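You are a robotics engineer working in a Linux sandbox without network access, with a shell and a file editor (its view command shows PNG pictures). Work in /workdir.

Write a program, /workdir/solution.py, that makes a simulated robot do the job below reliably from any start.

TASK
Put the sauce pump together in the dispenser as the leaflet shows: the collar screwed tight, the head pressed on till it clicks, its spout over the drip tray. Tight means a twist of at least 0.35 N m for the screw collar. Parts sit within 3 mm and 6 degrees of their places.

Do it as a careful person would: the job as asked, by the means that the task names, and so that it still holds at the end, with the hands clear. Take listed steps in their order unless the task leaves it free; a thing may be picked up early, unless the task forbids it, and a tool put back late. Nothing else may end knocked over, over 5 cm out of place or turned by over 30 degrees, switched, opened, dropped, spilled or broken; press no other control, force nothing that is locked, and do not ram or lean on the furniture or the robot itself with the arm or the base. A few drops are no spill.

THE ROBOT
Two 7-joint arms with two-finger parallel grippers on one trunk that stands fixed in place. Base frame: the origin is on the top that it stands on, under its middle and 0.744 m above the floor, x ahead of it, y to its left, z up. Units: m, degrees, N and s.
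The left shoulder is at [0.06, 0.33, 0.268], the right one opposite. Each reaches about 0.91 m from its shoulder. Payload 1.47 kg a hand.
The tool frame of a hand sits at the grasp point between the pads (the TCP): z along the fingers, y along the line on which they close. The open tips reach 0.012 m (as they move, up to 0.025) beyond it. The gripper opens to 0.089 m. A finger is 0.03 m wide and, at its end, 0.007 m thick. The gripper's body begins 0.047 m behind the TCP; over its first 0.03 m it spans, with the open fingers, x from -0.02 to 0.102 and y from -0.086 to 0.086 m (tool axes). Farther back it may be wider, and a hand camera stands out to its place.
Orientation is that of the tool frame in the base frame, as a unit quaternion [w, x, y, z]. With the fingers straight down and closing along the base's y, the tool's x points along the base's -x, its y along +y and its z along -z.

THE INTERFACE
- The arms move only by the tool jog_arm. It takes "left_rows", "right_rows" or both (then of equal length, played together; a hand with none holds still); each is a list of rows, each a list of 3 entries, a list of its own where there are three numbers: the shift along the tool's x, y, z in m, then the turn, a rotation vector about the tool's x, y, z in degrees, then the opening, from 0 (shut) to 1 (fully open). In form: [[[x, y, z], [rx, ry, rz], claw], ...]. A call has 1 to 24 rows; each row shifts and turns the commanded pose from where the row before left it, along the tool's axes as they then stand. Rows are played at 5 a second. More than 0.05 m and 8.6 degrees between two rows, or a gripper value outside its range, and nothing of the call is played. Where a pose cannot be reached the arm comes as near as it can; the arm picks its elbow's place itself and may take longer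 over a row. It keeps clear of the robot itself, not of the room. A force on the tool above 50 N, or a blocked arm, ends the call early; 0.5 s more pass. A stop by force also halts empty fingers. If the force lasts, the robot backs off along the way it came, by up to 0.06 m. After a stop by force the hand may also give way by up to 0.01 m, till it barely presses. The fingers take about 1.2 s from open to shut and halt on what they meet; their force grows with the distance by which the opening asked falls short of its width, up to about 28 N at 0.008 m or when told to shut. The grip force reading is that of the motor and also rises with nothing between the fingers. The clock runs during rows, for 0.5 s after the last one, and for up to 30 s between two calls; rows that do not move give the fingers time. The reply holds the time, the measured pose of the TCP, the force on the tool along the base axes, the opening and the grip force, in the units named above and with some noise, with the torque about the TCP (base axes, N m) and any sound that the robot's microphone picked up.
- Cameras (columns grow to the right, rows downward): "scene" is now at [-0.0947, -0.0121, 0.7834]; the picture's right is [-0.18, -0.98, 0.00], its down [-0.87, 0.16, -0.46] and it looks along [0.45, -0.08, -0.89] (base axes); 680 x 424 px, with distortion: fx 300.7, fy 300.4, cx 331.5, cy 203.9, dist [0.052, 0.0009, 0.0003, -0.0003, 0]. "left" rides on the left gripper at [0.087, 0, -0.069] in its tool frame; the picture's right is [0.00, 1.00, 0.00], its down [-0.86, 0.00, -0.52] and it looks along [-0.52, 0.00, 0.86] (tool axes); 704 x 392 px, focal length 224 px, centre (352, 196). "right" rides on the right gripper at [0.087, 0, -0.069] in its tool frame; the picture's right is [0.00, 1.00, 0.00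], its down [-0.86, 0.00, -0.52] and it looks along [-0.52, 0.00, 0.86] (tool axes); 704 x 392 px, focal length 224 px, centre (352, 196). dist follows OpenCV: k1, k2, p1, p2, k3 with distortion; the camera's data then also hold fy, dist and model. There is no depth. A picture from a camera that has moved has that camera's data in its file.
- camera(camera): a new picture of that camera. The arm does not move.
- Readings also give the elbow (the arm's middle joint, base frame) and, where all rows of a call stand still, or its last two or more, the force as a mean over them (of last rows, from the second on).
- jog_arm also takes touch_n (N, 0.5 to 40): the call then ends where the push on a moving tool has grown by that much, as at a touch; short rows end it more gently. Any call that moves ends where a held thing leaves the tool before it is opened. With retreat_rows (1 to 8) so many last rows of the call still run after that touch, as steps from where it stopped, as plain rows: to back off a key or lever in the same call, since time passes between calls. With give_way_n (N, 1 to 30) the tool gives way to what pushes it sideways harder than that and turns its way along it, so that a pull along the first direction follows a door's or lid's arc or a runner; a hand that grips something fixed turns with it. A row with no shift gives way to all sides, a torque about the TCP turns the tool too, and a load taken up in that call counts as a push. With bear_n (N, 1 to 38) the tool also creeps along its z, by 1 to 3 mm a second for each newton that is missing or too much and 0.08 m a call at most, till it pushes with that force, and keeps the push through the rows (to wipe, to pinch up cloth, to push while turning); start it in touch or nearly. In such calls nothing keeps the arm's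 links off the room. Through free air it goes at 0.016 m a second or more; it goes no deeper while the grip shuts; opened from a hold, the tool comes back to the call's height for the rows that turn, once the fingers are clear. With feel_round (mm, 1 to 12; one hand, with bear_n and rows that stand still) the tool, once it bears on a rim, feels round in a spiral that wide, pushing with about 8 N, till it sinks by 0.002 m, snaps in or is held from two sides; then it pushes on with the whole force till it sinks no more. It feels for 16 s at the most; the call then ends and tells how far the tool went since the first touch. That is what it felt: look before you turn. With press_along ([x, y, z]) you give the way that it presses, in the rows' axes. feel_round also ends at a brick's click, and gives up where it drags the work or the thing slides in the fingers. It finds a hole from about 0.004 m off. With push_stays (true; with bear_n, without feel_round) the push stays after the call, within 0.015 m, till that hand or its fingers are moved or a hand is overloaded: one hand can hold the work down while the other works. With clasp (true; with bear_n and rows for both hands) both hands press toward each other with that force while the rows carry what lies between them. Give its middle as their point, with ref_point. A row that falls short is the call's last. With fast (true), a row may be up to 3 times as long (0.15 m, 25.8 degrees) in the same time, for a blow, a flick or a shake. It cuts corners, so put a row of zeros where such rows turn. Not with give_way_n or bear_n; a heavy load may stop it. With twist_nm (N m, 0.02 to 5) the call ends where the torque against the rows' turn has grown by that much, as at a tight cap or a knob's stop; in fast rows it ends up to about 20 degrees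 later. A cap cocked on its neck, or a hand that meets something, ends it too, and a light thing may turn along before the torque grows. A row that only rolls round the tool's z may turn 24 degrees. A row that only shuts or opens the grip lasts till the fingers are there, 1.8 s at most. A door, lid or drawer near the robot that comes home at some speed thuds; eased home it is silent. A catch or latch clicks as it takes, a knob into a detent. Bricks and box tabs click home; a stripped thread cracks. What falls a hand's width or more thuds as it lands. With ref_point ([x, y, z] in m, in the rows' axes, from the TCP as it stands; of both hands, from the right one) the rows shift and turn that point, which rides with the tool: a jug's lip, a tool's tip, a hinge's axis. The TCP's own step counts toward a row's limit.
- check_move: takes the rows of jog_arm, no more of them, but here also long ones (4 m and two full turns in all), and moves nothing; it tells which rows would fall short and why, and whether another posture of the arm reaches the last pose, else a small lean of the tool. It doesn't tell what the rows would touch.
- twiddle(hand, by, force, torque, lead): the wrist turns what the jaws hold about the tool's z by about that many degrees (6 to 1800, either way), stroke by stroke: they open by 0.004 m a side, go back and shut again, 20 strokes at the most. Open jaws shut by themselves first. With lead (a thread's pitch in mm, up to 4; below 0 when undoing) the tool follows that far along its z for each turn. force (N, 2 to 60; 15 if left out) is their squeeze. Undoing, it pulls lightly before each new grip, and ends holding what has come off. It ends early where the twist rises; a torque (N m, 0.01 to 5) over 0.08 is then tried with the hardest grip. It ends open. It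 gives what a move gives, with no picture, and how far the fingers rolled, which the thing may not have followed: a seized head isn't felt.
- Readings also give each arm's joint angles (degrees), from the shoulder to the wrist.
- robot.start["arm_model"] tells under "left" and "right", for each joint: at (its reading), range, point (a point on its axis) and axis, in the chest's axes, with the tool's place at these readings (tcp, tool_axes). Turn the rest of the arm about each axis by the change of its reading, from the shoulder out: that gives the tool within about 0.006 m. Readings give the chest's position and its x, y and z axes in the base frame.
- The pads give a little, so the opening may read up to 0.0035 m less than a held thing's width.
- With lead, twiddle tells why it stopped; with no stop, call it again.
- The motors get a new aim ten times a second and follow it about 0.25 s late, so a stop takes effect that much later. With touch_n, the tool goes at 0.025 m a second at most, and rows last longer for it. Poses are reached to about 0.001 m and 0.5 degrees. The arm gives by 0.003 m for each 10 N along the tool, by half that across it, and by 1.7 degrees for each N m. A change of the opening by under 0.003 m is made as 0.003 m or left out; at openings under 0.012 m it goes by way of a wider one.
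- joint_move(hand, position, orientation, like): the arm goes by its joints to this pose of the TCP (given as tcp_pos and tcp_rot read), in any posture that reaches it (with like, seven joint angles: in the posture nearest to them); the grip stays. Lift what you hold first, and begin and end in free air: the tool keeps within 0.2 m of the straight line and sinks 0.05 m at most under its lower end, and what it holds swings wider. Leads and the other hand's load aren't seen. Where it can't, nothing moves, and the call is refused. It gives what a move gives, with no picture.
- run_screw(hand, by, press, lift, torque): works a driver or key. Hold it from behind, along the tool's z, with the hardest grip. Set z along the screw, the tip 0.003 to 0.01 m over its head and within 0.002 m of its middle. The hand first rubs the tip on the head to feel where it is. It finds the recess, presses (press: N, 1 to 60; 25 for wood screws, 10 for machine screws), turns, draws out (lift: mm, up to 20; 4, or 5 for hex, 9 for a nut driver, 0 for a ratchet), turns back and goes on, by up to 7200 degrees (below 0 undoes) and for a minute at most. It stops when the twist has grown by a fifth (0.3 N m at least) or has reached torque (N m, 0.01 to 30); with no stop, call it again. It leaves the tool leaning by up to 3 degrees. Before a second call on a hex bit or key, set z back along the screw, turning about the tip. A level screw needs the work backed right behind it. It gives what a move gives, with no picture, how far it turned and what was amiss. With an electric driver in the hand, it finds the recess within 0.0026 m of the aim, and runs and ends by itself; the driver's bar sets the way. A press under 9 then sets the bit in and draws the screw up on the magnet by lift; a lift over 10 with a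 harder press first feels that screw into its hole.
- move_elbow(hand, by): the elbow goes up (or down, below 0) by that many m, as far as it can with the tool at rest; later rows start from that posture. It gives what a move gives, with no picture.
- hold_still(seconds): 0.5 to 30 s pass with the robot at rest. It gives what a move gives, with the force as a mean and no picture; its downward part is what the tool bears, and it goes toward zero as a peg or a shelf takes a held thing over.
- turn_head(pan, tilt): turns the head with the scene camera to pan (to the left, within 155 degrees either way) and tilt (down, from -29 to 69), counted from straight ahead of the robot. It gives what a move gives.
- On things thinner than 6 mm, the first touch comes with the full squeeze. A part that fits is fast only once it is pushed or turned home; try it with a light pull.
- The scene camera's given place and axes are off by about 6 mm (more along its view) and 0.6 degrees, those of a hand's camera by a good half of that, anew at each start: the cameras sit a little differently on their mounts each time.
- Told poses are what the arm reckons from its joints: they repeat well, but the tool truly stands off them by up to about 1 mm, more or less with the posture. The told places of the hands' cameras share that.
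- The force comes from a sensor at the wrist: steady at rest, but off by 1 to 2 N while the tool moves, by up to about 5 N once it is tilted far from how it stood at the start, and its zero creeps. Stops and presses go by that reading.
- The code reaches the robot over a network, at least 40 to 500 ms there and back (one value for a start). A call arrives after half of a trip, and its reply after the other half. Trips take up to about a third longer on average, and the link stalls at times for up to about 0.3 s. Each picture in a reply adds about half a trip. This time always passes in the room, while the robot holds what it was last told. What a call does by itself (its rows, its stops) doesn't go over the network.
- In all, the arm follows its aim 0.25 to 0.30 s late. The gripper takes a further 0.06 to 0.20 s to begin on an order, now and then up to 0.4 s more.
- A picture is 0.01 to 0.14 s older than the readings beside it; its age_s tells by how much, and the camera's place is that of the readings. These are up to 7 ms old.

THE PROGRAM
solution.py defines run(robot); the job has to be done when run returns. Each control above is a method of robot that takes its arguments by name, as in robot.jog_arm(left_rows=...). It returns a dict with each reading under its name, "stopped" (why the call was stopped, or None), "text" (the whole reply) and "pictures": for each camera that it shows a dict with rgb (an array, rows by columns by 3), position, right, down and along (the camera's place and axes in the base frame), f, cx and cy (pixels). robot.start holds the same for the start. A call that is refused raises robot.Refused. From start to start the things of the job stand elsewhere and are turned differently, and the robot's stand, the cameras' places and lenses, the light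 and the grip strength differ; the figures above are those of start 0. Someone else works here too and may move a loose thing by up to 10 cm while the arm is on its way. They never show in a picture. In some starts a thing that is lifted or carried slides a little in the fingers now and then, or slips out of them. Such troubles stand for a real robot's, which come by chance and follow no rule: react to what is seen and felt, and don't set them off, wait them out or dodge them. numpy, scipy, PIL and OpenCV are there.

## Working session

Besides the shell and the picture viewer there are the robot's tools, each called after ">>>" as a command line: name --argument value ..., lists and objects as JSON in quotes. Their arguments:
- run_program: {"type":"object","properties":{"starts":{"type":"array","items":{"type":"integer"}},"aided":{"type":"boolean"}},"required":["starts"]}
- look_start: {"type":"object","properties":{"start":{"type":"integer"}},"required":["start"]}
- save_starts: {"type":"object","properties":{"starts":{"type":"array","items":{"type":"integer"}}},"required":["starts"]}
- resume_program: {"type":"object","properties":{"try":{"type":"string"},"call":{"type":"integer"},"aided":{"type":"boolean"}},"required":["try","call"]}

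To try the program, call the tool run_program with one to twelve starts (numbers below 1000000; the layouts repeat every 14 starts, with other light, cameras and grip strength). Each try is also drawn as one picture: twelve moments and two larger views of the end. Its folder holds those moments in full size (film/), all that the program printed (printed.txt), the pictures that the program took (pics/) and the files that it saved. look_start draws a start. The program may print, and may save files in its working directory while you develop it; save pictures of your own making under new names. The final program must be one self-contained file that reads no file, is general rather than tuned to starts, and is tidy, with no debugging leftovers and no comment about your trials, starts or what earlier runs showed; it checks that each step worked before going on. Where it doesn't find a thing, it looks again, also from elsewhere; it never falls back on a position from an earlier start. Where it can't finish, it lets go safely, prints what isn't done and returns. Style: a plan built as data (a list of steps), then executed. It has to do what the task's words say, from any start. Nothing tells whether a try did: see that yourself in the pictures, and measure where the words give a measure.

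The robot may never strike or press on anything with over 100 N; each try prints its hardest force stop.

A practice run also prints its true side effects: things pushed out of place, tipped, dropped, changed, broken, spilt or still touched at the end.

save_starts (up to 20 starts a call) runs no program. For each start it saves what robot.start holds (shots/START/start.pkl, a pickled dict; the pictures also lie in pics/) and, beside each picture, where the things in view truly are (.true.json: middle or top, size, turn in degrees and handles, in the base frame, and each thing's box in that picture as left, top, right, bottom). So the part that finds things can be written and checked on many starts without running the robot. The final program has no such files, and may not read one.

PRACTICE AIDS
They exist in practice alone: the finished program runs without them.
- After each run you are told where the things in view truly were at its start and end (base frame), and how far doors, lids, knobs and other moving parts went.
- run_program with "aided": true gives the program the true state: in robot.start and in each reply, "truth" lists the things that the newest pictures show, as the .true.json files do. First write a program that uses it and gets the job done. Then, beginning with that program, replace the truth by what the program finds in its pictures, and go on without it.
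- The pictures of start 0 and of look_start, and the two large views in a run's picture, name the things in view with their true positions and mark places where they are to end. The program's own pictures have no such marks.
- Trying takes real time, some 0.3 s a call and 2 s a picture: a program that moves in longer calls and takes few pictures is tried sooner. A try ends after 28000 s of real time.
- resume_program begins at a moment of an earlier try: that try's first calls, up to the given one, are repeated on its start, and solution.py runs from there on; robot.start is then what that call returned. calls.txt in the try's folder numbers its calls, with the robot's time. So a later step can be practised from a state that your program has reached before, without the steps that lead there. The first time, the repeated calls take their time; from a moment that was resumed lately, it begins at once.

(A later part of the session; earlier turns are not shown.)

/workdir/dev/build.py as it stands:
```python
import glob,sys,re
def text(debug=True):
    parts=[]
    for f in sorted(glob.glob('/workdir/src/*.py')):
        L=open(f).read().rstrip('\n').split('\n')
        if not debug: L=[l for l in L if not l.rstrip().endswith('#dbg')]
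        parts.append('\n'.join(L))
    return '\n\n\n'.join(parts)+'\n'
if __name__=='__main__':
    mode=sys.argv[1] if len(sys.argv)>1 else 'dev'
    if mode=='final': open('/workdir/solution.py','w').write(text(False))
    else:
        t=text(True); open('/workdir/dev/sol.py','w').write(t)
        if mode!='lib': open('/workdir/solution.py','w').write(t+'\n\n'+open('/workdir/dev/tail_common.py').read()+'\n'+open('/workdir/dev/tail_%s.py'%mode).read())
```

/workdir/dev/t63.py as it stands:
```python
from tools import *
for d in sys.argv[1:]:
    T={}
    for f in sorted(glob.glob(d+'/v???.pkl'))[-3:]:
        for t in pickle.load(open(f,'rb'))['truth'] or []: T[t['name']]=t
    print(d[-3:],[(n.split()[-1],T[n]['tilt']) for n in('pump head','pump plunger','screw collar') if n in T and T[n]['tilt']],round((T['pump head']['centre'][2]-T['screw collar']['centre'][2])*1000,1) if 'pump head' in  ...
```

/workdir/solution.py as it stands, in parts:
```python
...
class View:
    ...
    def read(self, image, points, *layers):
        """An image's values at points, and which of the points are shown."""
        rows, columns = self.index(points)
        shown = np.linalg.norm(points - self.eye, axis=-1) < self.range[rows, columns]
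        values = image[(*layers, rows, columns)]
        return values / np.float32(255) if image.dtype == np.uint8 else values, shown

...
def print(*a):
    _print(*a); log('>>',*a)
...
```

>>> run_program --starts '[326,336,337,338,339,340,341,342,343,344,345,346]' --aided true

```text
start 326: the program ran to its end; ended at 525 s after 330 calls; force stops 0; side effects: none; picture: runs/056_start326/film.png
truly, at the start (base frame, m): pump barrel middle [0.281, -0.149, 0.046], turned 128.0 degrees; valve ball middle [0.396, 0.025, -0.001], turned 69.0 degrees; pump spring middle [0.419, -0.243, 0.013], turned -110.0 degrees; pump plunger middle [0.668, -0.075, 0.025], turned -165.0 degrees; portion ring middle [0.692, -0.199, -0.001], turned -39.0 degrees; screw collar middle [0.553, -0.333, 0.006], turned -47.0 degrees; pump head middle [0.684, -0.321, 0.007], turned 21.0 degrees; sauce pump leaflet middle [0.437, 0.159, 0.125], turned -5.0 degrees; drying stand middle [0.248, -0.063, 0.023], turned -11.0 degrees
truly, at the end (base frame, m): pump barrel middle [0.496, -0.074, 0.066], turned 148.0 degrees; valve ball middle [0.496, -0.074, 0.051], turned 33.0 degrees; pump spring middle [0.496, -0.074, 0.08], turned -85.0 degrees; pump plunger middle [0.496, -0.074, 0.134], turned -161.0 degrees; portion ring middle [0.496, -0.073, 0.13], turned -20.0 degrees; screw collar middle [0.496, -0.074, 0.109], turned 147.0 degrees; pump head middle [0.489, -0.108, 0.17], turned -11.0 degrees
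Trying to press the head on till it clicks: the head has moved.
The pump is put together.

start 336: the program ran to its end; ended at 507 s after 327 calls; force stops 0; side effects: none; picture: runs/056_start336/film.png
truly, at the start (base frame, m): pump barrel middle [0.212, 0.294, 0.049], turned 155.0 degrees; valve ball middle [0.214, -0.119, 0.01], turned 26.0 degrees; pump spring middle [0.304, -0.215, 0.017], turned -61.0 degrees; pump plunger middle [0.199, -0.37, 0.028], turned -49.0 degrees; portion ring middle [0.243, -0.406, 0.003], turned 4.0 degrees; screw collar middle [0.441, -0.43, 0.01], turned 79.0 degrees; pump head middle [0.349, -0.343, 0.01], turned 7.0 degrees; sauce pump leaflet middle [0.6, -0.043, 0.128], turned -82.0 degrees
truly, at the end (base frame, m): portion ring middle [0.308, -0.079, 0.133], turned -133.0 degrees; screw collar middle [0.308, -0.079, 0.112], turned -31.0 degrees; pump head middle [0.275, -0.087, 0.173], turned -75.0 degrees
The pump is put together.

start 337: the program ran to its end; ended at 473 s after 322 calls; force stops 0; side effects: none; picture: runs/056_start337/film.png
truly, at the start (base frame, m): pump barrel middle [0.322, -0.002, 0.045], turned 49.0 degrees; valve ball middle [0.063, 0.141, -0.001], turned 152.0 degrees; pump spring middle [0.155, -0.144, 0.013], turned -136.0 degrees; pump plunger middle [0.439, -0.334, 0.024], turned -117.0 degrees; portion ring middle [0.517, -0.478, -0.001], turned -9.0 degrees; screw collar middle [0.332, -0.342, 0.006], turned -148.0 degrees; pump head middle [0.566, -0.292, 0.006], turned -7.0 degrees; sauce pump leaflet middle [0.637, -0.068, 0.124], turned -55.0 degrees; drying stand middle [0.174, 0.015, 0.023], turned -58.0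 degrees
truly, at the end (base frame, m): pump plunger middle [0.333, -0.175, 0.133], turned -90.0 degrees; portion ring middle [0.333, -0.175, 0.13], turned 46.0 degrees; screw collar middle [0.333, -0.175, 0.109], turned -64.0 degrees; pump head middle [0.303, -0.193, 0.17], turned -58.0 degrees
The pump is put together.

start 338: the program ran to its end; ended at 557 s after 358 calls; force stops 0; side effects: none; picture: runs/056_start338/film.png
truly, at the start (base frame, m): pump barrel middle [0.097, -0.216, 0.05], turned 106.0 degrees; valve ball middle [0.347, -0.143, 0.006], turned 6.0 degrees; pump spring middle [0.482, -0.212, 0.017], turned -70.0 degrees; pump plunger middle [0.176, -0.286, 0.029], turned -111.0 degrees; portion ring middle [0.419, -0.384, 0.003], turned -172.0 degrees; screw collar middle [0.492, -0.337, 0.01], turned 30.0 degrees; pump head middle [0.555, -0.466, 0.011], turned -60.0 degrees; sauce pump leaflet middle [0.535, 0.056, 0.129], turned -53.0 degrees
truly, at the end (base frame, m): pump plunger middle [0.359, -0.214, 0.138], turned -81.0 degrees; portion ring middle [0.359, -0.214, 0.134], turned -143.0 degrees; screw collar middle [0.359, -0.214, 0.113], turned -140.0 degrees; pump head middle [0.334, -0.238, 0.173], turned -46.0 degrees; sauce pump leaflet middle [0.535, 0.056, 0.129], turned -53.0 degrees
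The pump is put together.

start 339: the program ran to its end; ended at 694 s after 399 calls; force stops 0; side effects: none; picture: runs/056_start339/film.png
truly, at the start (base frame, m): pump barrel middle [0.252, -0.211, 0.044], turned -60.0 degrees; pump spring middle [0.551, -0.18, 0.011], turned 118.0 degrees; pump plunger middle [0.47, -0.092, 0.023], turned -166.0 degrees; portion ring middle [0.419, -0.477, -0.003], turned -17.0 degrees; screw collar middle [0.327, -0.387, 0.004], turned 115.0 degrees; pump head middle [0.652, -0.255, 0.005], turned 124.0 degrees; sauce pump leaflet middle [0.545, 0.081, 0.123], turned -41.0 degrees; drying stand middle [0.19, -0.088, 0.021], turned -37.0 degrees
truly, at the end (base frame, m): pump barrel middle [0.408, -0.206, 0.064], turned -37.0 degrees; valve ball middle [0.408, -0.206, 0.048], turned -157.0 degrees; portion ring middle [0.407, -0.206, 0.128], turned 37.0 degrees; screw collar middle [0.407, -0.206, 0.107], turned -21.0 degrees; pump head middle [0.387, -0.233, 0.167], turned -37.0 degrees
The pump is put together.

start 340: the program ran to its end; ended at 476 s after 320 calls; force stops 0; side effects: none; picture: runs/056_start340/film.png
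truly, at the start (base frame, m): pump barrel middle [0.281, -0.149, 0.046], turned 128.0 degrees; valve ball middle [0.396, 0.025, -0.001], turned 69.0 degrees; pump spring middle [0.419, -0.243, 0.013], turned -110.0 degrees; pump plunger middle [0.668, -0.075, 0.025], turned -165.0 degrees; portion ring middle [0.692, -0.199, -0.001], turned -39.0 degrees; screw collar middle [0.553, -0.333, 0.006], turned -47.0 degrees; pump head middle [0.684, -0.321, 0.007], turned 21.0 degrees; sauce pump leaflet middle [0.437, 0.155, 0.125], turned -5.0 degrees; drying stand middle [0.248, -0.063, 0.023], turned -11.0 degrees
truly, at the end (base frame, m): pump barrel middle [0.496, -0.073, 0.066], turned 147.0 degrees; valve ball middle [0.496, -0.073, 0.051], turned 36.0 degrees; pump spring middle [0.496, -0.073, 0.08], turned -87.0 degrees; pump plunger middle [0.495, -0.074, 0.134], turned -147.0 degrees; portion ring middle [0.496, -0.074, 0.13], turned -20.0 degrees; screw collar middle [0.496, -0.074, 0.109], turned 147.0 degrees; pump head middle [0.489, -0.108, 0.169], turned -11.0 degrees; sauce pump leaflet middle [0.437, 0.155, 0.125], turned -5.0 degrees
The pump is put together.

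start 341: the program ran to its end; ended at 546 s after 352 calls; force stops 0; side effects: none; picture: runs/056_start341/film.png
truly, at the start (base frame, m): pump barrel middle [0.77, 0.054, 0.049], turned -138.0 degrees; pump spring middle [0.657, 0.1, 0.017], turned 137.0 degrees; pump plunger middle [0.317, 0.311, 0.028], turned 123.0 degrees; portion ring middle [0.371, 0.109, 0.003], turned 8.0 degrees; screw collar middle [0.429, 0.353, 0.01], turned -113.0 degrees; pump head middle [0.229, 0.135, 0.01], turned -35.0 degrees; sauce pump leaflet middle [0.505, -0.102, 0.128], turned -171.0 degrees
truly, at the end (base frame, m): pump plunger middle [0.518, 0.131, 0.137], turned 107.0 degrees; portion ring middle [0.518, 0.131, 0.133], turned 7.0 degrees; screw collar middle [0.519, 0.131, 0.112], turned 89.0 degrees; pump head middle [0.51, 0.164, 0.173], turned -166.0 degrees; sauce pump leaflet middle [0.505, -0.102, 0.128], turned -171.0 degrees
Parking the left arm: the left arm was stopped on its way: refused: it found no way there; nothing moved.
The pump is put together.

start 342: the program ran to its end; ended at 679 s after 370 calls; force stops 0; side effects: none; picture: runs/056_start342/film.png
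truly, at the start (base frame, m): pump barrel middle [0.584, 0.22, 0.046], turned 135.0 degrees; valve ball middle [0.647, 0.403, 0.0], turned 126.0 degrees; pump spring middle [0.205, 0.223, 0.003], turned 53.0 degrees; pump plunger middle [0.12, 0.097, 0.025], turned -47.0 degrees; portion ring middle [0.359, 0.318, 0.0], turned -147.0 degrees; screw collar middle [0.06, -0.16, 0.007], turned 30.0 degrees; pump head middle [0.026, 0.133, 0.007], turned -106.0 degrees; sauce pump leaflet middle [0.573, -0.039, 0.125], turned -126.0 degrees; drying stand middle [0.523, 0.291, 0.024], turned -147.0 degrees
truly, at the end (base frame, m): pump plunger middle [0.336, 0.128, 0.134], turned -75.0 degrees; portion ring middle [0.336, 0.128, 0.131], turned -159.0 degrees; screw collar middle [0.336, 0.129, 0.11], turned -111.0 degrees; pump head middle [0.316, 0.157, 0.17], turned -146.0 degrees
The pump is put together.

start 343: the program ran to its end; ended at 598 s after 387 calls; force stops 0; side effects: none; picture: runs/056_start343/film.png
truly, at the start (base frame, m): pump barrel middle [0.799, 0.279, 0.048], turned -146.0 degrees; valve ball middle [0.471, 0.263, 0.001], turned -62.0 degrees; pump spring middle [0.353, 0.217, 0.005], turned 163.0 degrees; pump plunger middle [0.384, 0.238, 0.027], turned 92.0 degrees; portion ring middle [0.312, 0.284, 0.001], turned 119.0 degrees; screw collar middle [0.185, 0.148, 0.008], turned -128.0 degrees; pump head middle [0.18, -0.028, 0.009], turned -109.0 degrees; sauce pump leaflet middle [0.545, -0.144, 0.127], turned -167.0 degrees; drying stand middle [0.641, 0.166, 0.025], turned -168.0 degrees
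truly, at the end (base frame, m): portion ring middle [0.409, 0.079, 0.132], turned 87.0 degrees; screw collar middle [0.409, 0.079, 0.111], turned -19.0 degrees; pump head middle [0.401, 0.113, 0.171], turned -167.0 degrees; sauce pump leaflet middle [0.545, -0.144, 0.127], turned -167.0 degrees
Trying to put the spring into the barrel: the fingers did not get down to the spring.
Trying to put the spring into the barrel: the spring is not where it was.
Trying to put the spring into the barrel: the spring has slipped out of the fingers.
The pump is put together.

start 344: the program ran to its end; ended at 708 s after 465 calls; force stops 0; side effects: none; picture: runs/056_start344/film.png
truly, at the start (base frame, m): pump barrel middle [0.201, -0.155, 0.056], turned 37.0 degrees; valve ball middle [0.456, -0.175, 0.001], turned -16.0 degrees; pump spring middle [0.514, -0.263, 0.015], turned 38.0 degrees; pump plunger middle [0.822, -0.258, 0.027], turned -100.0 degrees; portion ring middle [0.627, -0.277, 0.001], turned -7.0 degrees; screw collar middle [0.753, -0.276, 0.008], turned 163.0 degrees; pump head middle [0.776, -0.119, 0.009], turned -163.0 degrees; drying stand middle [0.299, -0.165, 0.025], turned 9.0 degrees
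truly, at the end (base frame, m): portion ring middle [0.576, -0.082, 0.132], turned 1.0 degrees; screw collar middle [0.576, -0.082, 0.111], turned -1.0 degrees; pump head middle [0.571, -0.117, 0.171], turned -7.0 degrees; sauce pump leaflet middle [0.707, 0.183, 0.127], turned -18.0 degrees
Trying to slide the portion ring onto the stem: the portion ring has moved.
Trying to press the head on till it clicks: the head has slipped out of the fingers.
Trying to press the head on till it clicks: the head has slipped out of the fingers.
The pump is put together.

start 345: the program ran to its end; ended at 548 s after 334 calls; force stops 0; side effects: none; picture: runs/056_start345/film.png
truly, at the start (base frame, m): pump barrel middle [0.306, 0.258, 0.061], turned 32.0 degrees; valve ball middle [0.366, 0.43, 0.007], turned -65.0 degrees; pump spring middle [0.451, 0.276, 0.021], turned -69.0 degrees; pump plunger middle [-0.099, -0.116, 0.032], turned -71.0 degrees; portion ring middle [0.064, 0.221, 0.007], turned -55.0 degrees; pump head middle [0.125, -0.02, 0.014], turned 31.0 degrees; sauce pump leaflet middle [0.501, 0.031, 0.132], turned -139.0 degrees; drying stand middle [0.39, 0.318, 0.031], turned -130.0 degrees
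truly, at the end (base frame, m): pump barrel middle [0.244, 0.145, 0.073], turned 36.0 degrees; valve ball middle [0.244, 0.145, 0.058], turned 103.0 degrees; pump spring middle [0.245, 0.144, 0.088], turned -88.0 degrees; pump plunger middle [0.244, 0.145, 0.141], turned -130.0 degrees; portion ring middle [0.244, 0.145, 0.138], turned -144.0 degrees; screw collar middle [0.244, 0.145, 0.117], turned -60.0 degrees; pump head middle [0.219, 0.169, 0.176], turned -133.0 degrees
The pump is put together.

start 346: the program ran to its end; ended at 498 s after 333 calls; force stops 0; side effects: none; picture: runs/056_start346/film.png
truly, at the start (base frame, m): pump barrel middle [0.141, -0.22, 0.051], turned -19.0 degrees; valve ball middle [0.188, -0.034, 0.004], turned -7.0 degrees; pump spring middle [0.236, 0.133, 0.018], turned 12.0 degrees; pump plunger middle [0.107, -0.079, 0.03], turned 105.0 degrees; portion ring middle [0.294, -0.325, 0.004], turned 12.0 degrees; screw collar middle [0.4, -0.23, 0.011], turned 149.0 degrees; pump head middle [0.471, -0.393, 0.012], turned -32.0 degrees; sauce pump leaflet middle [0.508, 0.052, 0.13], turned -42.0 degrees
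truly, at the end (base frame, m): pump plunger middle [0.282, -0.098, 0.139], turned 127.0 degrees; portion ring middle [0.282, -0.098, 0.135], turned 128.0 degrees; screw collar middle [0.282, -0.098, 0.114], turned -30.0 degrees; pump head middle [0.254, -0.119, 0.174], turned -53.0 degrees
Trying to slide the portion ring onto the stem: the portion ring has moved.
The pump is put together.
```

```bash
cd /workdir; for d in runs/056_*; do echo -n "$(grep -o "rss=.*" $d/log.txt | tail -1) "; done; echo; sed -n '/DONE drop the ball/,/DONE put the spring/p' runs/056_start343/log.txt | grep -E "sought|review|errand|DONE|>>|lost|in hand|gripped|stopped|picture" | cut -c1-150 | head -30; cd dev; python t63.py ../runs/05[56]_*
```

```text
rss=205 rss=206 rss=206 rss=200 rss=278 rss=206 rss=215 rss=207 rss=207 rss=203 rss=207 rss=211 
DONE drop the ball into the barrel t=166
errand spring right False 6.6 tilt 90 lean 90 [ 62.  34.   0.  87.   0.  59. -12.] [ 65.  -2.   0. 137.   0.  44.  27.]
   picture 18 right pick spring t=183 cpu=68 rss=207
   review portion ring 0.6 [ 0.5 -0.4 -0.2] ('err', [-0.1, 0.2, -0.4], 'lean 0.0/0', '')
   review collar 0.57 [-0.7 -1.3 -0.2] ('err', [-1.5, -1.3, -0.4], 'lean 0.0/0', '')
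   review plunger 0.48 [ 0.4 -0.5 -0. ] ('err', [0.2, 0.4, -0.7], 'lean 0.0/0', '')
   review spring 0.65 [ 0.6 -1.4 -0.2] ('err', [-0.0, 0.0, -0.5], 'lean 90.0/90', '')
   picture 19 right pick spring t=186 cpu=68 rss=207
   review portion ring 0.56 [ 0.5 -0.2 -0.3] ('err', [-0.1, 0.4, -0.5], 'lean 0.0/0', '')
   review plunger 0.46 [ 0.6 -0.2 -0.1] ('err', [0.4, 0.7, -0.8], 'lean 0.0/0', '')
   review spring 0.65 [0.  0.4 0. ] ('err', [-0.0, 0.4, -0.5], 'lean 90.0/90', '')
   glide [-0.3  0.5 19.1] off [ 0.3 -0.1  6.5] [-0.  0.  0.] F [-0.6 -0.4  1.1] q [ 61.  42.   1.  91.  -1.  48. -10.] stopped in row 1 (right hand): 
>> Trying to put the spring into the barrel: the fingers did not get down to the spring.
errand spring left False 7.7 tilt 90 lean 90 [ 21. -21.   0. 157.   0.  45. -87.] [ 58. -18.   0. 154.   0.  44. -86.]
   picture 20 left pick spring t=206 cpu=75 rss=207
   review portion ring 0.56 [ 0.5 -0.8 -0.2] ('err', [-0.1, -0.1, -0.4], 'lean 0.0/0', '')
   review plunger 0.42 [ 0.4 -1.3 -0. ] ('err', [0.2, -0.3, -0.7], 'lean 0.0/0', '')
   review spring 0.7 [ 0.6 -0.4 -0. ] ('err', [0.6, 0.0, -0.5], 'lean 90.0/90', '')
   picture 21 left pick spring t=208 cpu=75 rss=207
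   review spring 0.73 [0. 0. 0.] ('err', [0.6, 0.0, -0.5], 'lean 90.0/90', '')
   gripped spring 0.0218 27.8 [-0.4 -0.4  0.2]
   picture 22 left grip spring t=213 cpu=75 rss=207
   glide [ 0.6 -0.2 22.7] off [ 0.7 -0.5 11.5] [0.1 0.1 0.1] F [-0.4 -0.3  0.4] q [ 56.   0.   1. 158.   0.  22. -87.] stopped in row 6 (left hand): t
errand spring left True 5.5 tilt 45 lean 90 [ 84.   2.   1. 139. -39.  72. 146.] [ 49.  29.  -0.  87. -20. 105. -27.]
   picture 23 left pick spring t=235 cpu=77 rss=207
   review portion ring 0.58 [ 1.6  0.6 -0.2] ('err', [1.0, 1.3, -0.4], 'lean 0.0/0', '')
   review collar 0.6 [ 1.2  0.5 -0.3] ('err', [0.4, 0.6, -0.5], 'lean 0.0/0', '')
   review plunger 0.46 [1.8 0.4 0. ] ('err', [1.6, 1.3, -0.7], 'lean 0.0/0', '')
   review spring 0.6 [ 0.4 -0.4  0. ] ('err', [0.8, -0.3, -0.5], 'lean 90.0/90', '')
   picture 24 left pick spring t=237 cpu=77 rss=207
323 [] 59.0 | 324 [('head', 1)] 60.0 | 326 [] 61.0 | 327 [] 61.0 | 328 [('head', 1)] 60.0 | 329 [] 60.0 | 330 [('head', 1)] 60.0 | 331 [] 59.0 | 332 [] 60.0 | 333 [] 60.0 | 334 [('head', 1)] 61.0 | 335 [('head', 1)] 60.0 | 326 [('head', 1)] 61.0 | 336 [] 61.0 | 337 [] 61.0 | 338 [] 60.0 | 339 [] 60.0 | 340 [] 60.0 | 341 [] 61.0 | 342 [] 60.0 | 343 [] 60.0 | 344 [] 60.0 | 345 [] 59.0 | 346 [('head', 1)] 60.0 | 
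```

```bash
cd /workdir; sed -n '/picture 24 left/,/DONE put the spring/p' runs/056_start343/log.txt | grep -E "sought|review spring|errand|DONE|>>|lost|in hand|gripped" | cut -c1-130 | head -16; grep -h "twist" runs/05[456]_*/log.txt | wc -l; for d in runs/05[456]_*; do grep "twist \[" $d/log.txt | tail -1 | tr -d '[]' | awk '{printf "%s ",$NF}'; done; echo; for d in runs/05[456]_*; do grep -c "HEARD.*snap" $d/log.txt | tr '\n' ' '; done
cat > dev/tidy.py <<'E'
import ast,re,builtins
src=open('/workdir/solution.py').read(); t=ast.parse(src); names=set()
for n in ast.walk(t):
    if isinstance(n,(ast.FunctionDef,ast.ClassDef)): names.add(n.name)
for n in t.body:
    if isinstance(n,ast.Assign): names|={x.id for x in ast.walk(n) if isinstance(x,ast.Name) and isinstance(x.ctx,ast.Store)}
print('unused',[n for n in names if len(re.findall(r'\b'+n+r'\b',src))<2])
for f in ast.walk(t):
    if isinstance(f,ast.FunctionDef):
        st={x.id for x in ast.walk(f) if isinstance(x,ast.Name) and isinstance(x.ctx,ast.Store)}|{a.arg for a in f.args.args}
        u=st-{x.id for x in ast.walk(f) if isinstance(x,ast.Name) and isinstance(x.ctx,ast.Load)}-{'_','self'}
        if u: print(f.name,u)
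allst={x.id for x in ast.walk(t) if isinstance(x,ast.Name) and isinstance(x.ctx,ast.Store)}|names|{a.arg for a in ast.walk(t) if isinstance(a,ast.arg)}|{(a.asname or a.name) for a in ast.walk(t) if isinstance(a,ast.alias)}|{h.name for h in ast.walk(t) if isinstance(h,ast.ExceptHandler)}
print('undefined',{x.id for x in ast.walk(t) if isinstance(x,ast.Name) and isinstance(x.ctx,ast.Load)}-allst-set(dir(builtins)))
print('long',[k+1 for k,l in enumerate(src.split('\n')) if len(l)>100],'debug',re.findall(r'#dbg|truth|open\(|pickle',src))
E
echo; python dev/build.py final; python dev/tidy.py
```

```text
   review spring 0.0 [-0.   0.4  0. ] ('err', [-35.2, 43.1, -0.5], 'lean 90.0/90', '')
   sought spring 90 0.52 [0.2756 0.0074 0.0045]
>> Trying to put the spring into the barrel: the spring is not where it was.
   sought spring 90 0.62 [0.2746 0.0072 0.0045]
   sought spring 90 0.66 [0.274  0.0078 0.0045]
errand spring left True 8.3 tilt 30 lean 90 [ 85.  24.   0. 117. -42.  88. 151.] [ 42.  20.  -0.  95. -10.  94. -18.]
   review spring 0.62 [0.4 0.8 0. ] ('err', [0.4, 1.6, -0.5], 'lean 90.0/90', '')
   review spring 0.7 [-0.4 -0.6  0. ] ('err', [0.0, 1.0, -0.5], 'lean 90.0/90', '')
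   gripped spring 0.0218 27.9 [-0.4  1.   0.3]
   lost at [0.2735 0.0078 0.103 ] stopped in row 4 (left hand): the held thing left the tool; the commanded pose is now the measur
>> Trying to put the spring into the barrel: the spring has slipped out of the fingers.
   sought spring 90 0.44 [ 0.2428 -0.0216  0.0045]
   sought spring 90 0.51 [ 0.2428 -0.022   0.0045]
errand spring right True 8.4 tilt 30 lean 90 [ 94.  47. -34.  86.  -1. 108. 151.] [19. 39. 31. 73.  4. 93. 49.]
   review spring 0.35 [-1.  -1.4  0. ] ('err', [-0.2, -0.4, -0.5], 'lean 90.0/90', '')
   review spring 0.68 [ 0.  -0.6  0. ] ('err', [-0.2, -1.0, -0.5], 'lean 90.0/90', '')
102
0.57 1. 0.79 0.65 0.95 0.98 0.75 0.62 0.79 0.91 0.86 0.79 0.67 0.88 0.58 0.78 0.63 0.67 0.89 0.98 0.84 0.67 0.58 0.76 0.83 0.86 0.6 0.61 0.62 0.63 0.64 0.69 0.69 0.59 0.63 0.64 
1 1 1 1 1 1 1 1 1 1 1 1 1 1 1 1 1 1 1 1 1 1 1 1 1 1 1 1 1 1 1 1 1 1 1 1 
unused []
undefined set()
long [] debug []
```

```bash
cd /workdir && cp solution.py /tmp/sol_before.py && python dev/build.py final && cmp solution.py /tmp/sol_before.py; python dev/tidy.py; wc solution.py; ls runs | tail -3; free -m
```

```text
unused []
undefined set()
long [] debug []
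  2478  13566 112250 solution.py
056_start344
056_start345
056_start346
               total        used        free      shared  buff/cache   available
Mem:            3984         330        3691          13         174        3654
Swap:              0           0           0
```

>>> run_program --starts '[400,401,402,403,404,405,406,407,408,409,410,411]'

```text
start 400: the program ran to its end; ended at 725 s after 350 calls; force stops 0; side effects: none; picture: runs/057_start400/film.png
truly, at the start (base frame, m): pump barrel middle [0.201, -0.155, 0.056], turned 37.0 degrees; valve ball middle [0.456, -0.175, 0.001], turned -16.0 degrees; pump spring middle [0.514, -0.263, 0.015], turned 38.0 degrees; pump plunger middle [0.822, -0.258, 0.027], turned -100.0 degrees; portion ring middle [0.627, -0.277, 0.001], turned -7.0 degrees; screw collar middle [0.753, -0.276, 0.008], turned 163.0 degrees; pump head middle [0.776, -0.119, 0.009], turned -163.0 degrees; drying stand middle [0.299, -0.165, 0.025], turned 9.0 degrees
truly, at the end (base frame, m): pump barrel middle [0.576, -0.082, 0.068], turned 76.0 degrees; valve ball middle [0.576, -0.082, 0.053], turned -15.0 degrees; portion ring middle [0.577, -0.082, 0.132], turned 17.0 degrees; screw collar middle [0.576, -0.082, 0.111], turned -2.0 degrees; pump head middle [0.572, -0.116, 0.171], turned -7.0 degrees
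The pump is put together.

start 401: the program ran to its end; ended at 580 s after 381 calls; force stops 0; side effects: none; picture: runs/057_start401/film.png
truly, at the start (base frame, m): pump barrel middle [0.306, 0.258, 0.061], turned 32.0 degrees; valve ball middle [0.366, 0.43, 0.007], turned -65.0 degrees; pump spring middle [0.451, 0.276, 0.021], turned -69.0 degrees; pump plunger middle [-0.099, -0.116, 0.032], turned -71.0 degrees; portion ring middle [0.064, 0.221, 0.007], turned -55.0 degrees; screw collar middle [0.203, 0.35, 0.014], turned 158.0 degrees; pump head middle [0.125, -0.02, 0.014], turned 31.0 degrees; sauce pump leaflet middle [0.501, 0.031, 0.132], turned -139.0 degrees; drying stand middle [0.39, 0.318, 0.031], turned -130.0 degrees
truly, at the end (base frame, m): pump barrel middle [0.245, 0.145, 0.073], turned 32.0 degrees; pump spring middle [0.245, 0.144, 0.088], turned -111.0 degrees; pump plunger middle [0.245, 0.145, 0.141], turned -133.0 degrees; portion ring middle [0.245, 0.145, 0.138], turned -144.0 degrees; screw collar middle [0.244, 0.145, 0.117], turned -60.0 degrees; pump head middle [0.219, 0.168, 0.178], turned -133.0 degrees; sauce pump leaflet middle [0.501, 0.031, 0.132], turned -139.0 degrees
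The pump is put together.

start 402: the program ran to its end; ended at 467 s after 295 calls; force stops 0; side effects: none; picture: runs/057_start402/film.png
truly, at the start (base frame, m): pump barrel middle [0.141, -0.22, 0.051], turned -19.0 degrees; valve ball middle [0.188, -0.034, 0.004], turned -7.0 degrees; pump spring middle [0.236, 0.133, 0.018], turned 12.0 degrees; pump plunger middle [0.107, -0.079, 0.03], turned 105.0 degrees; portion ring middle [0.294, -0.325, 0.004], turned 12.0 degrees; screw collar middle [0.4, -0.23, 0.011], turned 149.0 degrees; pump head middle [0.471, -0.393, 0.012], turned -32.0 degrees; sauce pump leaflet middle [0.508, 0.052, 0.13], turned -42.0 degrees
truly, at the end (base frame, m): pump plunger middle [0.282, -0.098, 0.139], turned 122.0 degrees; portion ring middle [0.282, -0.098, 0.135], turned 5.0 degrees; screw collar middle [0.282, -0.098, 0.114], turned -31.0 degrees; pump head middle [0.255, -0.12, 0.174], turned -52.0 degrees; sauce pump leaflet middle [0.508, 0.052, 0.13], turned -42.0 degrees
The pump is put together.

start 403: the program ran to its end; ended at 436 s after 312 calls; force stops 0; side effects: none; picture: runs/057_start403/film.png
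truly, at the start (base frame, m): pump barrel middle [0.287, 0.002, 0.047], turned -97.0 degrees; valve ball middle [0.299, -0.304, 0.001], turned -156.0 degrees; pump spring middle [0.231, 0.102, 0.015], turned -81.0 degrees; pump plunger middle [0.127, -0.08, 0.026], turned -142.0 degrees; portion ring middle [0.426, -0.388, 0.001], turned -168.0 degrees; screw collar middle [0.472, -0.226, 0.008], turned 68.0 degrees; pump head middle [0.532, -0.495, 0.008], turned 146.0 degrees; sauce pump leaflet middle [0.594, -0.027, 0.126], turned -38.0 degrees
truly, at the end (base frame, m): pump plunger middle [0.326, -0.159, 0.135], turned -122.0 degrees; portion ring middle [0.326, -0.159, 0.132], turned -119.0 degrees; screw collar middle [0.326, -0.159, 0.111], turned -113.0 degrees; pump head middle [0.297, -0.179, 0.17], turned -55.0 degrees
Trying to slide the portion ring onto the stem: the portion ring has moved.
The pump is put together.

start 404: the program ran to its end; ended at 898 s after 482 calls; force stops 0; side effects: none; picture: runs/057_start404/film.png
truly, at the start (base frame, m): pump barrel middle [0.09, -0.003, 0.048], turned -29.0 degrees; valve ball middle [0.236, -0.017, 0.001], turned -74.0 degrees; pump spring middle [-0.002, -0.201, 0.015], turned 68.0 degrees; pump plunger middle [0.047, -0.559, 0.027], turned -129.0 degrees; portion ring middle [0.233, -0.474, 0.001], turned 162.0 degrees; screw collar middle [0.259, -0.56, 0.008], turned -141.0 degrees; pump head middle [0.186, -0.68, 0.009], turned 143.0 degrees; sauce pump leaflet middle [0.393, -0.275, 0.127], turned -92.0 degrees; drying stand middle [0.172, -0.02, 0.025], turned -93.0 degrees
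truly, at the end (base frame, m): pump plunger middle [0.195, -0.265, 0.136], turned -8.0 degrees; portion ring middle [0.195, -0.266, 0.132], turned -127.0 degrees; screw collar middle [0.195, -0.266, 0.111], turned 90.0 degrees; pump head middle [0.16, -0.263, 0.171], turned -94.0 degrees; sauce pump leaflet middle [0.393, -0.275, 0.127], turned -92.0 degrees
The pump is put together.

start 405: the program ran to its end; ended at 510 s after 344 calls; force stops 0; side effects: none; picture: runs/057_start405/film.png
truly, at the start (base frame, m): pump barrel middle [0.168, 0.122, 0.044], turned -39.0 degrees; pump spring middle [0.006, -0.121, 0.011], turned 86.0 degrees; pump plunger middle [0.403, -0.206, 0.023], turned 142.0 degrees; portion ring middle [0.079, -0.219, -0.003], turned -134.0 degrees; screw collar middle [0.241, -0.297, 0.004], turned 124.0 degrees; pump head middle [0.395, -0.327, 0.005], turned 16.0 degrees; sauce pump leaflet middle [0.491, 0.01, 0.123], turned -59.0 degrees
truly, at the end (base frame, m): portion ring middle [0.265, -0.09, 0.128], turned -77.0 degrees; screw collar middle [0.265, -0.09, 0.107], turned 146.0 degrees; pump head middle [0.238, -0.113, 0.167], turned -49.0 degrees; sauce pump leaflet middle [0.491, 0.01, 0.123], turned -59.0 degrees
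Trying to screw the collar tight on the neck: the collar has moved.
Trying to screw the collar tight on the neck: the left arm was held up.
The pump is put together.

start 406: the program ran to its end; ended at 469 s after 307 calls; force stops 0; side effects: none; picture: runs/057_start406/film.png
truly, at the start (base frame, m): pump barrel middle [0.212, 0.294, 0.049], turned 155.0 degrees; valve ball middle [0.214, -0.119, 0.01], turned 26.0 degrees; pump spring middle [0.304, -0.215, 0.017], turned -61.0 degrees; pump plunger middle [0.199, -0.37, 0.028], turned -49.0 degrees; portion ring middle [0.243, -0.406, 0.003], turned 4.0 degrees; screw collar middle [0.441, -0.43, 0.01], turned 79.0 degrees; pump head middle [0.349, -0.343, 0.01], turned 7.0 degrees; sauce pump leaflet middle [0.6, -0.043, 0.128], turned -82.0 degrees
truly, at the end (base frame, m): portion ring middle [0.309, -0.079, 0.133], turned 137.0 degrees; screw collar middle [0.308, -0.079, 0.112], turned -34.0 degrees; pump head middle [0.276, -0.088, 0.174], turned -75.0 degrees
The pump is put together.

start 407: the program ran to its end; ended at 482 s after 333 calls; force stops 0; side effects: none; picture: runs/057_start407/film.png
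truly, at the start (base frame, m): pump barrel middle [0.322, -0.002, 0.045], turned 49.0 degrees; valve ball middle [0.063, 0.141, -0.001], turned 152.0 degrees; pump spring middle [0.155, -0.144, 0.013], turned -136.0 degrees; pump plunger middle [0.439, -0.334, 0.024], turned -117.0 degrees; portion ring middle [0.517, -0.478, -0.001], turned -9.0 degrees; screw collar middle [0.332, -0.342, 0.006], turned -148.0 degrees; pump head middle [0.566, -0.292, 0.006], turned -7.0 degrees; sauce pump leaflet middle [0.637, -0.068, 0.124], turned -55.0 degrees; drying stand middle [0.174, 0.015, 0.023], turned -58.0 degrees
truly, at the end (base frame, m): portion ring middle [0.333, -0.175, 0.13], turned 23.0 degrees; screw collar middle [0.333, -0.175, 0.109], turned 116.0 degrees; pump head middle [0.303, -0.193, 0.169], turned -58.0 degrees
The pump is put together.

start 408: the program ran to its end; ended at 538 s after 349 calls; force stops 0; side effects: none; picture: runs/057_start408/film.png
truly, at the start (base frame, m): pump barrel middle [0.097, -0.216, 0.05], turned 106.0 degrees; valve ball middle [0.347, -0.143, 0.006], turned 6.0 degrees; pump spring middle [0.482, -0.212, 0.017], turned -70.0 degrees; pump plunger middle [0.176, -0.286, 0.029], turned -111.0 degrees; portion ring middle [0.419, -0.384, 0.003], turned -172.0 degrees; screw collar middle [0.492, -0.337, 0.01], turned 30.0 degrees; pump head middle [0.555, -0.466, 0.011], turned -60.0 degrees; sauce pump leaflet middle [0.535, 0.056, 0.129], turned -53.0 degrees; drying stand middle [0.163, -0.062, 0.027], turned -46.0 degrees
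truly, at the end (base frame, m): pump barrel middle [0.359, -0.214, 0.07], turned 121.0 degrees; pump plunger middle [0.358, -0.214, 0.138], turned -83.0 degrees; portion ring middle [0.359, -0.214, 0.134], turned -143.0 degrees; screw collar middle [0.359, -0.214, 0.113], turned -145.0 degrees; pump head middle [0.334, -0.238, 0.173], turned -46.0 degrees; sauce pump leaflet middle [0.535, 0.056, 0.129], turned -53.0 degrees
The pump is put together.

start 409: the program ran to its end; ended at 554 s after 335 calls; force stops 0; side effects: none; picture: runs/057_start409/film.png
truly, at the start (base frame, m): pump barrel middle [0.252, -0.211, 0.044], turned -60.0 degrees; pump spring middle [0.551, -0.18, 0.011], turned 118.0 degrees; pump plunger middle [0.47, -0.092, 0.023], turned -166.0 degrees; portion ring middle [0.419, -0.477, -0.003], turned -17.0 degrees; screw collar middle [0.327, -0.387, 0.004], turned 115.0 degrees; pump head middle [0.652, -0.255, 0.005], turned 124.0 degrees; sauce pump leaflet middle [0.545, 0.081, 0.123], turned -41.0 degrees; drying stand middle [0.19, -0.088, 0.021], turned -37.0 degrees
truly, at the end (base frame, m): pump barrel middle [0.407, -0.207, 0.064], turned -34.0 degrees; valve ball middle [0.407, -0.207, 0.048], turned -43.0 degrees; portion ring middle [0.407, -0.206, 0.128], turned 23.0 degrees; screw collar middle [0.407, -0.206, 0.107], turned -88.0 degrees; pump head middle [0.386, -0.234, 0.167], turned -37.0 degrees
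Trying to screw the collar tight on the neck: the collar is not where it was.
The pump is put together.

start 410: the program ran to its end; ended at 419 s after 300 calls; force stops 0; side effects: none; picture: runs/057_start410/film.png
truly, at the start (base frame, m): pump barrel middle [0.281, -0.149, 0.046], turned 128.0 degrees; valve ball middle [0.396, 0.025, -0.001], turned 69.0 degrees; pump spring middle [0.419, -0.243, 0.013], turned -110.0 degrees; pump plunger middle [0.668, -0.075, 0.025], turned -165.0 degrees; portion ring middle [0.692, -0.199, -0.001], turned -39.0 degrees; screw collar middle [0.553, -0.333, 0.006], turned -47.0 degrees; pump head middle [0.684, -0.321, 0.007], turned 21.0 degrees; sauce pump leaflet middle [0.437, 0.159, 0.125], turned -5.0 degrees; drying stand middle [0.248, -0.063, 0.023], turned -11.0 degrees
truly, at the end (base frame, m): pump barrel middle [0.496, -0.073, 0.066], turned 146.0 degrees; valve ball middle [0.496, -0.073, 0.051], turned 69.0 degrees; pump spring middle [0.496, -0.074, 0.08], turned -85.0 degrees; pump plunger middle [0.496, -0.074, 0.134], turned -161.0 degrees; portion ring middle [0.496, -0.073, 0.13], turned -20.0 degrees; screw collar middle [0.496, -0.074, 0.109], turned 146.0 degrees; pump head middle [0.49, -0.108, 0.169], turned -10.0 degrees
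The pump is put together.

start 411: the program ran to its end; ended at 504 s after 349 calls; force stops 0; side effects: none; picture: runs/057_start411/film.png
truly, at the start (base frame, m): pump barrel middle [0.77, 0.054, 0.049], turned -138.0 degrees; pump spring middle [0.657, 0.1, 0.017], turned 137.0 degrees; pump plunger middle [0.317, 0.311, 0.028], turned 123.0 degrees; portion ring middle [0.371, 0.109, 0.003], turned 8.0 degrees; screw collar middle [0.429, 0.353, 0.01], turned -113.0 degrees; pump head middle [0.229, 0.135, 0.01], turned -35.0 degrees; sauce pump leaflet middle [0.505, -0.102, 0.128], turned -171.0 degrees
truly, at the end (base frame, m): portion ring middle [0.518, 0.131, 0.133], turned 6.0 degrees; screw collar middle [0.519, 0.131, 0.112], turned 46.0 degrees; pump head middle [0.51, 0.165, 0.174], turned -166.0 degrees
Trying to push the plunger into the barrel: the plunger has slipped out of the fingers.
Trying to press the head on till it clicks: the head has slipped out of the fingers.
The pump is put together.
```

```bash
cd /workdir && cat > /tmp/chk.py <<'E'
import numpy as np
D={400:([0.577,-0.082,0.132],[0.576,-0.082,0.111],[0.572,-0.116,0.171],-7),
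401:([0.245,0.145,0.138],[0.244,0.145,0.117],[0.219,0.168,0.178],-133),
402:([0.282,-0.098,0.135],[0.282,-0.098,0.114],[0.255,-0.12,0.174],-52),
403:([0.326,-0.159,0.132],[0.326,-0.159,0.111],[0.297,-0.179,0.17],-55),
404:([0.195,-0.266,0.132],[0.195,-0.266,0.111],[0.16,-0.263,0.171],-94),
405:([0.265,-0.09,0.128],[0.265,-0.09,0.107],[0.238,-0.113,0.167],-49),
406:([0.309,-0.079,0.133],[0.308,-0.079,0.112],[0.276,-0.088,0.174],-75),
407:([0.333,-0.175,0.13],[0.333,-0.175,0.109],[0.303,-0.193,0.169],-58),
408:([0.359,-0.214,0.134],[0.359,-0.214,0.113],[0.334,-0.238,0.173],-46),
409:([0.407,-0.206,0.128],[0.407,-0.206,0.107],[0.386,-0.234,0.167],-37),
410:([0.496,-0.073,0.13],[0.496,-0.074,0.109],[0.49,-0.108,0.169],-10),
411:([0.518,0.131,0.133],[0.519,0.131,0.112],[0.51,0.165,0.174],-166)}
E=[-75,-58,-46,-37,-11,-166,-147,-167,-7,-133,-52,-55,-92,-49]
for s,(r,c,h,y) in D.items():
    a=np.radians(y-90); ax=np.array(h[:2])-0.0345*np.array([np.cos(a),np.sin(a)])
    print(s,s%14,'yaw',y,E[s%14],'head-ring',round((h[2]-r[2])*1e3),'ring-collar',round((r[2]-c[2])*1e3),'axis off',np.round((ax-c[:2])*1e3,1))
E
python /tmp/chk.py; ls runs/057_start406 runs/057_start406/film; head -c 1500 runs/057_start406/calls.txt; echo; tail -n 40 runs/057_start406/calls.txt | cut -c1-260
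```

```text
400 8 yaw -7 -7 head-ring 39 ring-collar 21 axis off [0.2 0.2]
401 9 yaw -133 -133 head-ring 40 ring-collar 21 axis off [ 0.2 -0.5]
402 10 yaw -52 -52 head-ring 39 ring-collar 21 axis off [ 0.2 -0.8]
403 11 yaw -55 -55 head-ring 38 ring-collar 21 axis off [-0.7 -0.2]
404 12 yaw -94 -92 head-ring 39 ring-collar 21 axis off [-0.6  0.6]
405 13 yaw -49 -49 head-ring 39 ring-collar 21 axis off [-1.  -0.4]
406 0 yaw -75 -75 head-ring 41 ring-collar 21 axis off [ 1.3 -0.1]
407 1 yaw -58 -58 head-ring 39 ring-collar 21 axis off [-0.7  0.3]
408 2 yaw -46 -46 head-ring 39 ring-collar 21 axis off [-0.2 -0. ]
409 3 yaw -37 -37 head-ring 39 ring-collar 21 axis off [-0.2 -0.4]
410 4 yaw -10 -11 head-ring 39 ring-collar 21 axis off [-0. -0.]
411 5 yaw -166 -166 head-ring 41 ring-collar 21 axis off [-0.7  0.5]
runs/057_start406:
calls.txt
film
film.png
pics
printed.txt
solution.py

runs/057_start406/film:
00_0s.png
01_20s.png
02_39s.png
03_92s.png
04_116s.png
05_146s.png
06_172s.png
07_215s.png
08_266s.png
09_332s.png
10_389s.png
11_469s.png
1 0.1 s camera
2 8.9 s joint_move
3 9.8 s jog_arm
4 9.9 s camera
5 13.4 s joint_move
6 14.2 s jog_arm
7 14.3 s camera
8 16.9 s joint_move
9 17.8 s jog_arm
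10 17.9 s camera
11 20.0 s joint_move
12 22.4 s joint_move
13 24.0 s joint_move
14 25.4 s joint_move
15 27.7 s joint_move
16 29.4 s jog_arm
17 29.5 s camera
18 32.4 s joint_move
19 34.6 s joint_move
20 35.5 s jog_arm
21 35.5 s camera
22 37.3 s joint_move
23 38.5 s joint_move
24 39.4 s jog_arm
25 39.5 s camera
26 71.0 s joint_move
27 72.4 s joint_move
28 73.3 s jog_arm
29 73.4 s camera
30 79.2 s jog_arm
31 81.1 s joint_move
32 83.3 s joint_move
33 85.5 s joint_move
34 86.8 s joint_move
35 88.9 s joint_move
36 90.2 s joint_move
37 91.8 s jog_arm
38 91.9 s camera
39 93.6 s jog_arm
40 94.5 s jog_arm
41 94.6 s camera
42 95.8 s jog_arm
43 97.0 s jog_arm
44 98.5 s jog_arm
45 99.5 s jog_arm
46 101.0 s jog_arm
47 103.2 s joint_move
48 104.5 s joint_move
49 106.6 s joint_move
50 107.4 s jog_arm
51 107.5 s camera
52 109.4 s jog_arm
53 111.7 s jog_arm
54 113.9 s jog_arm
55 115.6 s jog_arm
56 116.5 s jog_arm
57 117.6 s jog_arm
58 118.5 s jog_arm
59 119.6 s jog_arm
60 120.8 s jog_arm
61 122.5 s jog_arm
62 124.1 s jog_arm
63 125.3 s joint_move
64 126.2 s jog_arm
65 126.3 s camera
66 128.7 s jog_arm
67 130.5 s joint_move
68 132.2 s joint_move
69 134.5 s joint_move
70 136.0 s joint_move
71 137.5 s joint_move
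72 138.3 s jog_arm
73 138.4 s camera
74 139.9 s jog_arm
75 141.6 s jog_arm
76 141.7 s camera
77 142.8 s jog_arm
78 144.3 s jog_arm
79 
268 419.7 s camera
269 421.3 s jog_arm
270 422.2 s jog_arm
271 422.3 s camera
272 423.5 s jog_arm
273 424.8 s jog_arm
274 426.2 s jog_arm
275 427.3 s jog_arm
276 428.9 s jog_arm
277 430.6 s joint_move
278 432.5 s joint_move
279 433.4 s jog_arm
280 433.5 s camera
281 435.3 s jog_arm
282 436.8 s jog_arm
283 437.6 s jog_arm
284 438.5 s jog_arm
285 439.4 s jog_arm
286 440.2 s jog_arm
287 441.3 s jog_arm
288 442.1 s jog_arm
289 443.0 s jog_arm
290 443.9 s jog_arm
291 444.7 s jog_arm
292 445.6 s jog_arm
293 446.5 s jog_arm
294 447.3 s jog_arm
295 448.2 s jog_arm
296 450.1 s jog_arm
297 452.2 s jog_arm
298 453.2 s jog_arm
299 454.8 s jog_arm
300 455.9 s joint_move
301 456.8 s jog_arm
302 456.9 s camera
303 459.9 s jog_arm
304 464.3 s joint_move
305 465.1 s jog_arm
306 465.2 s camera
307 468.7 s joint_move
```

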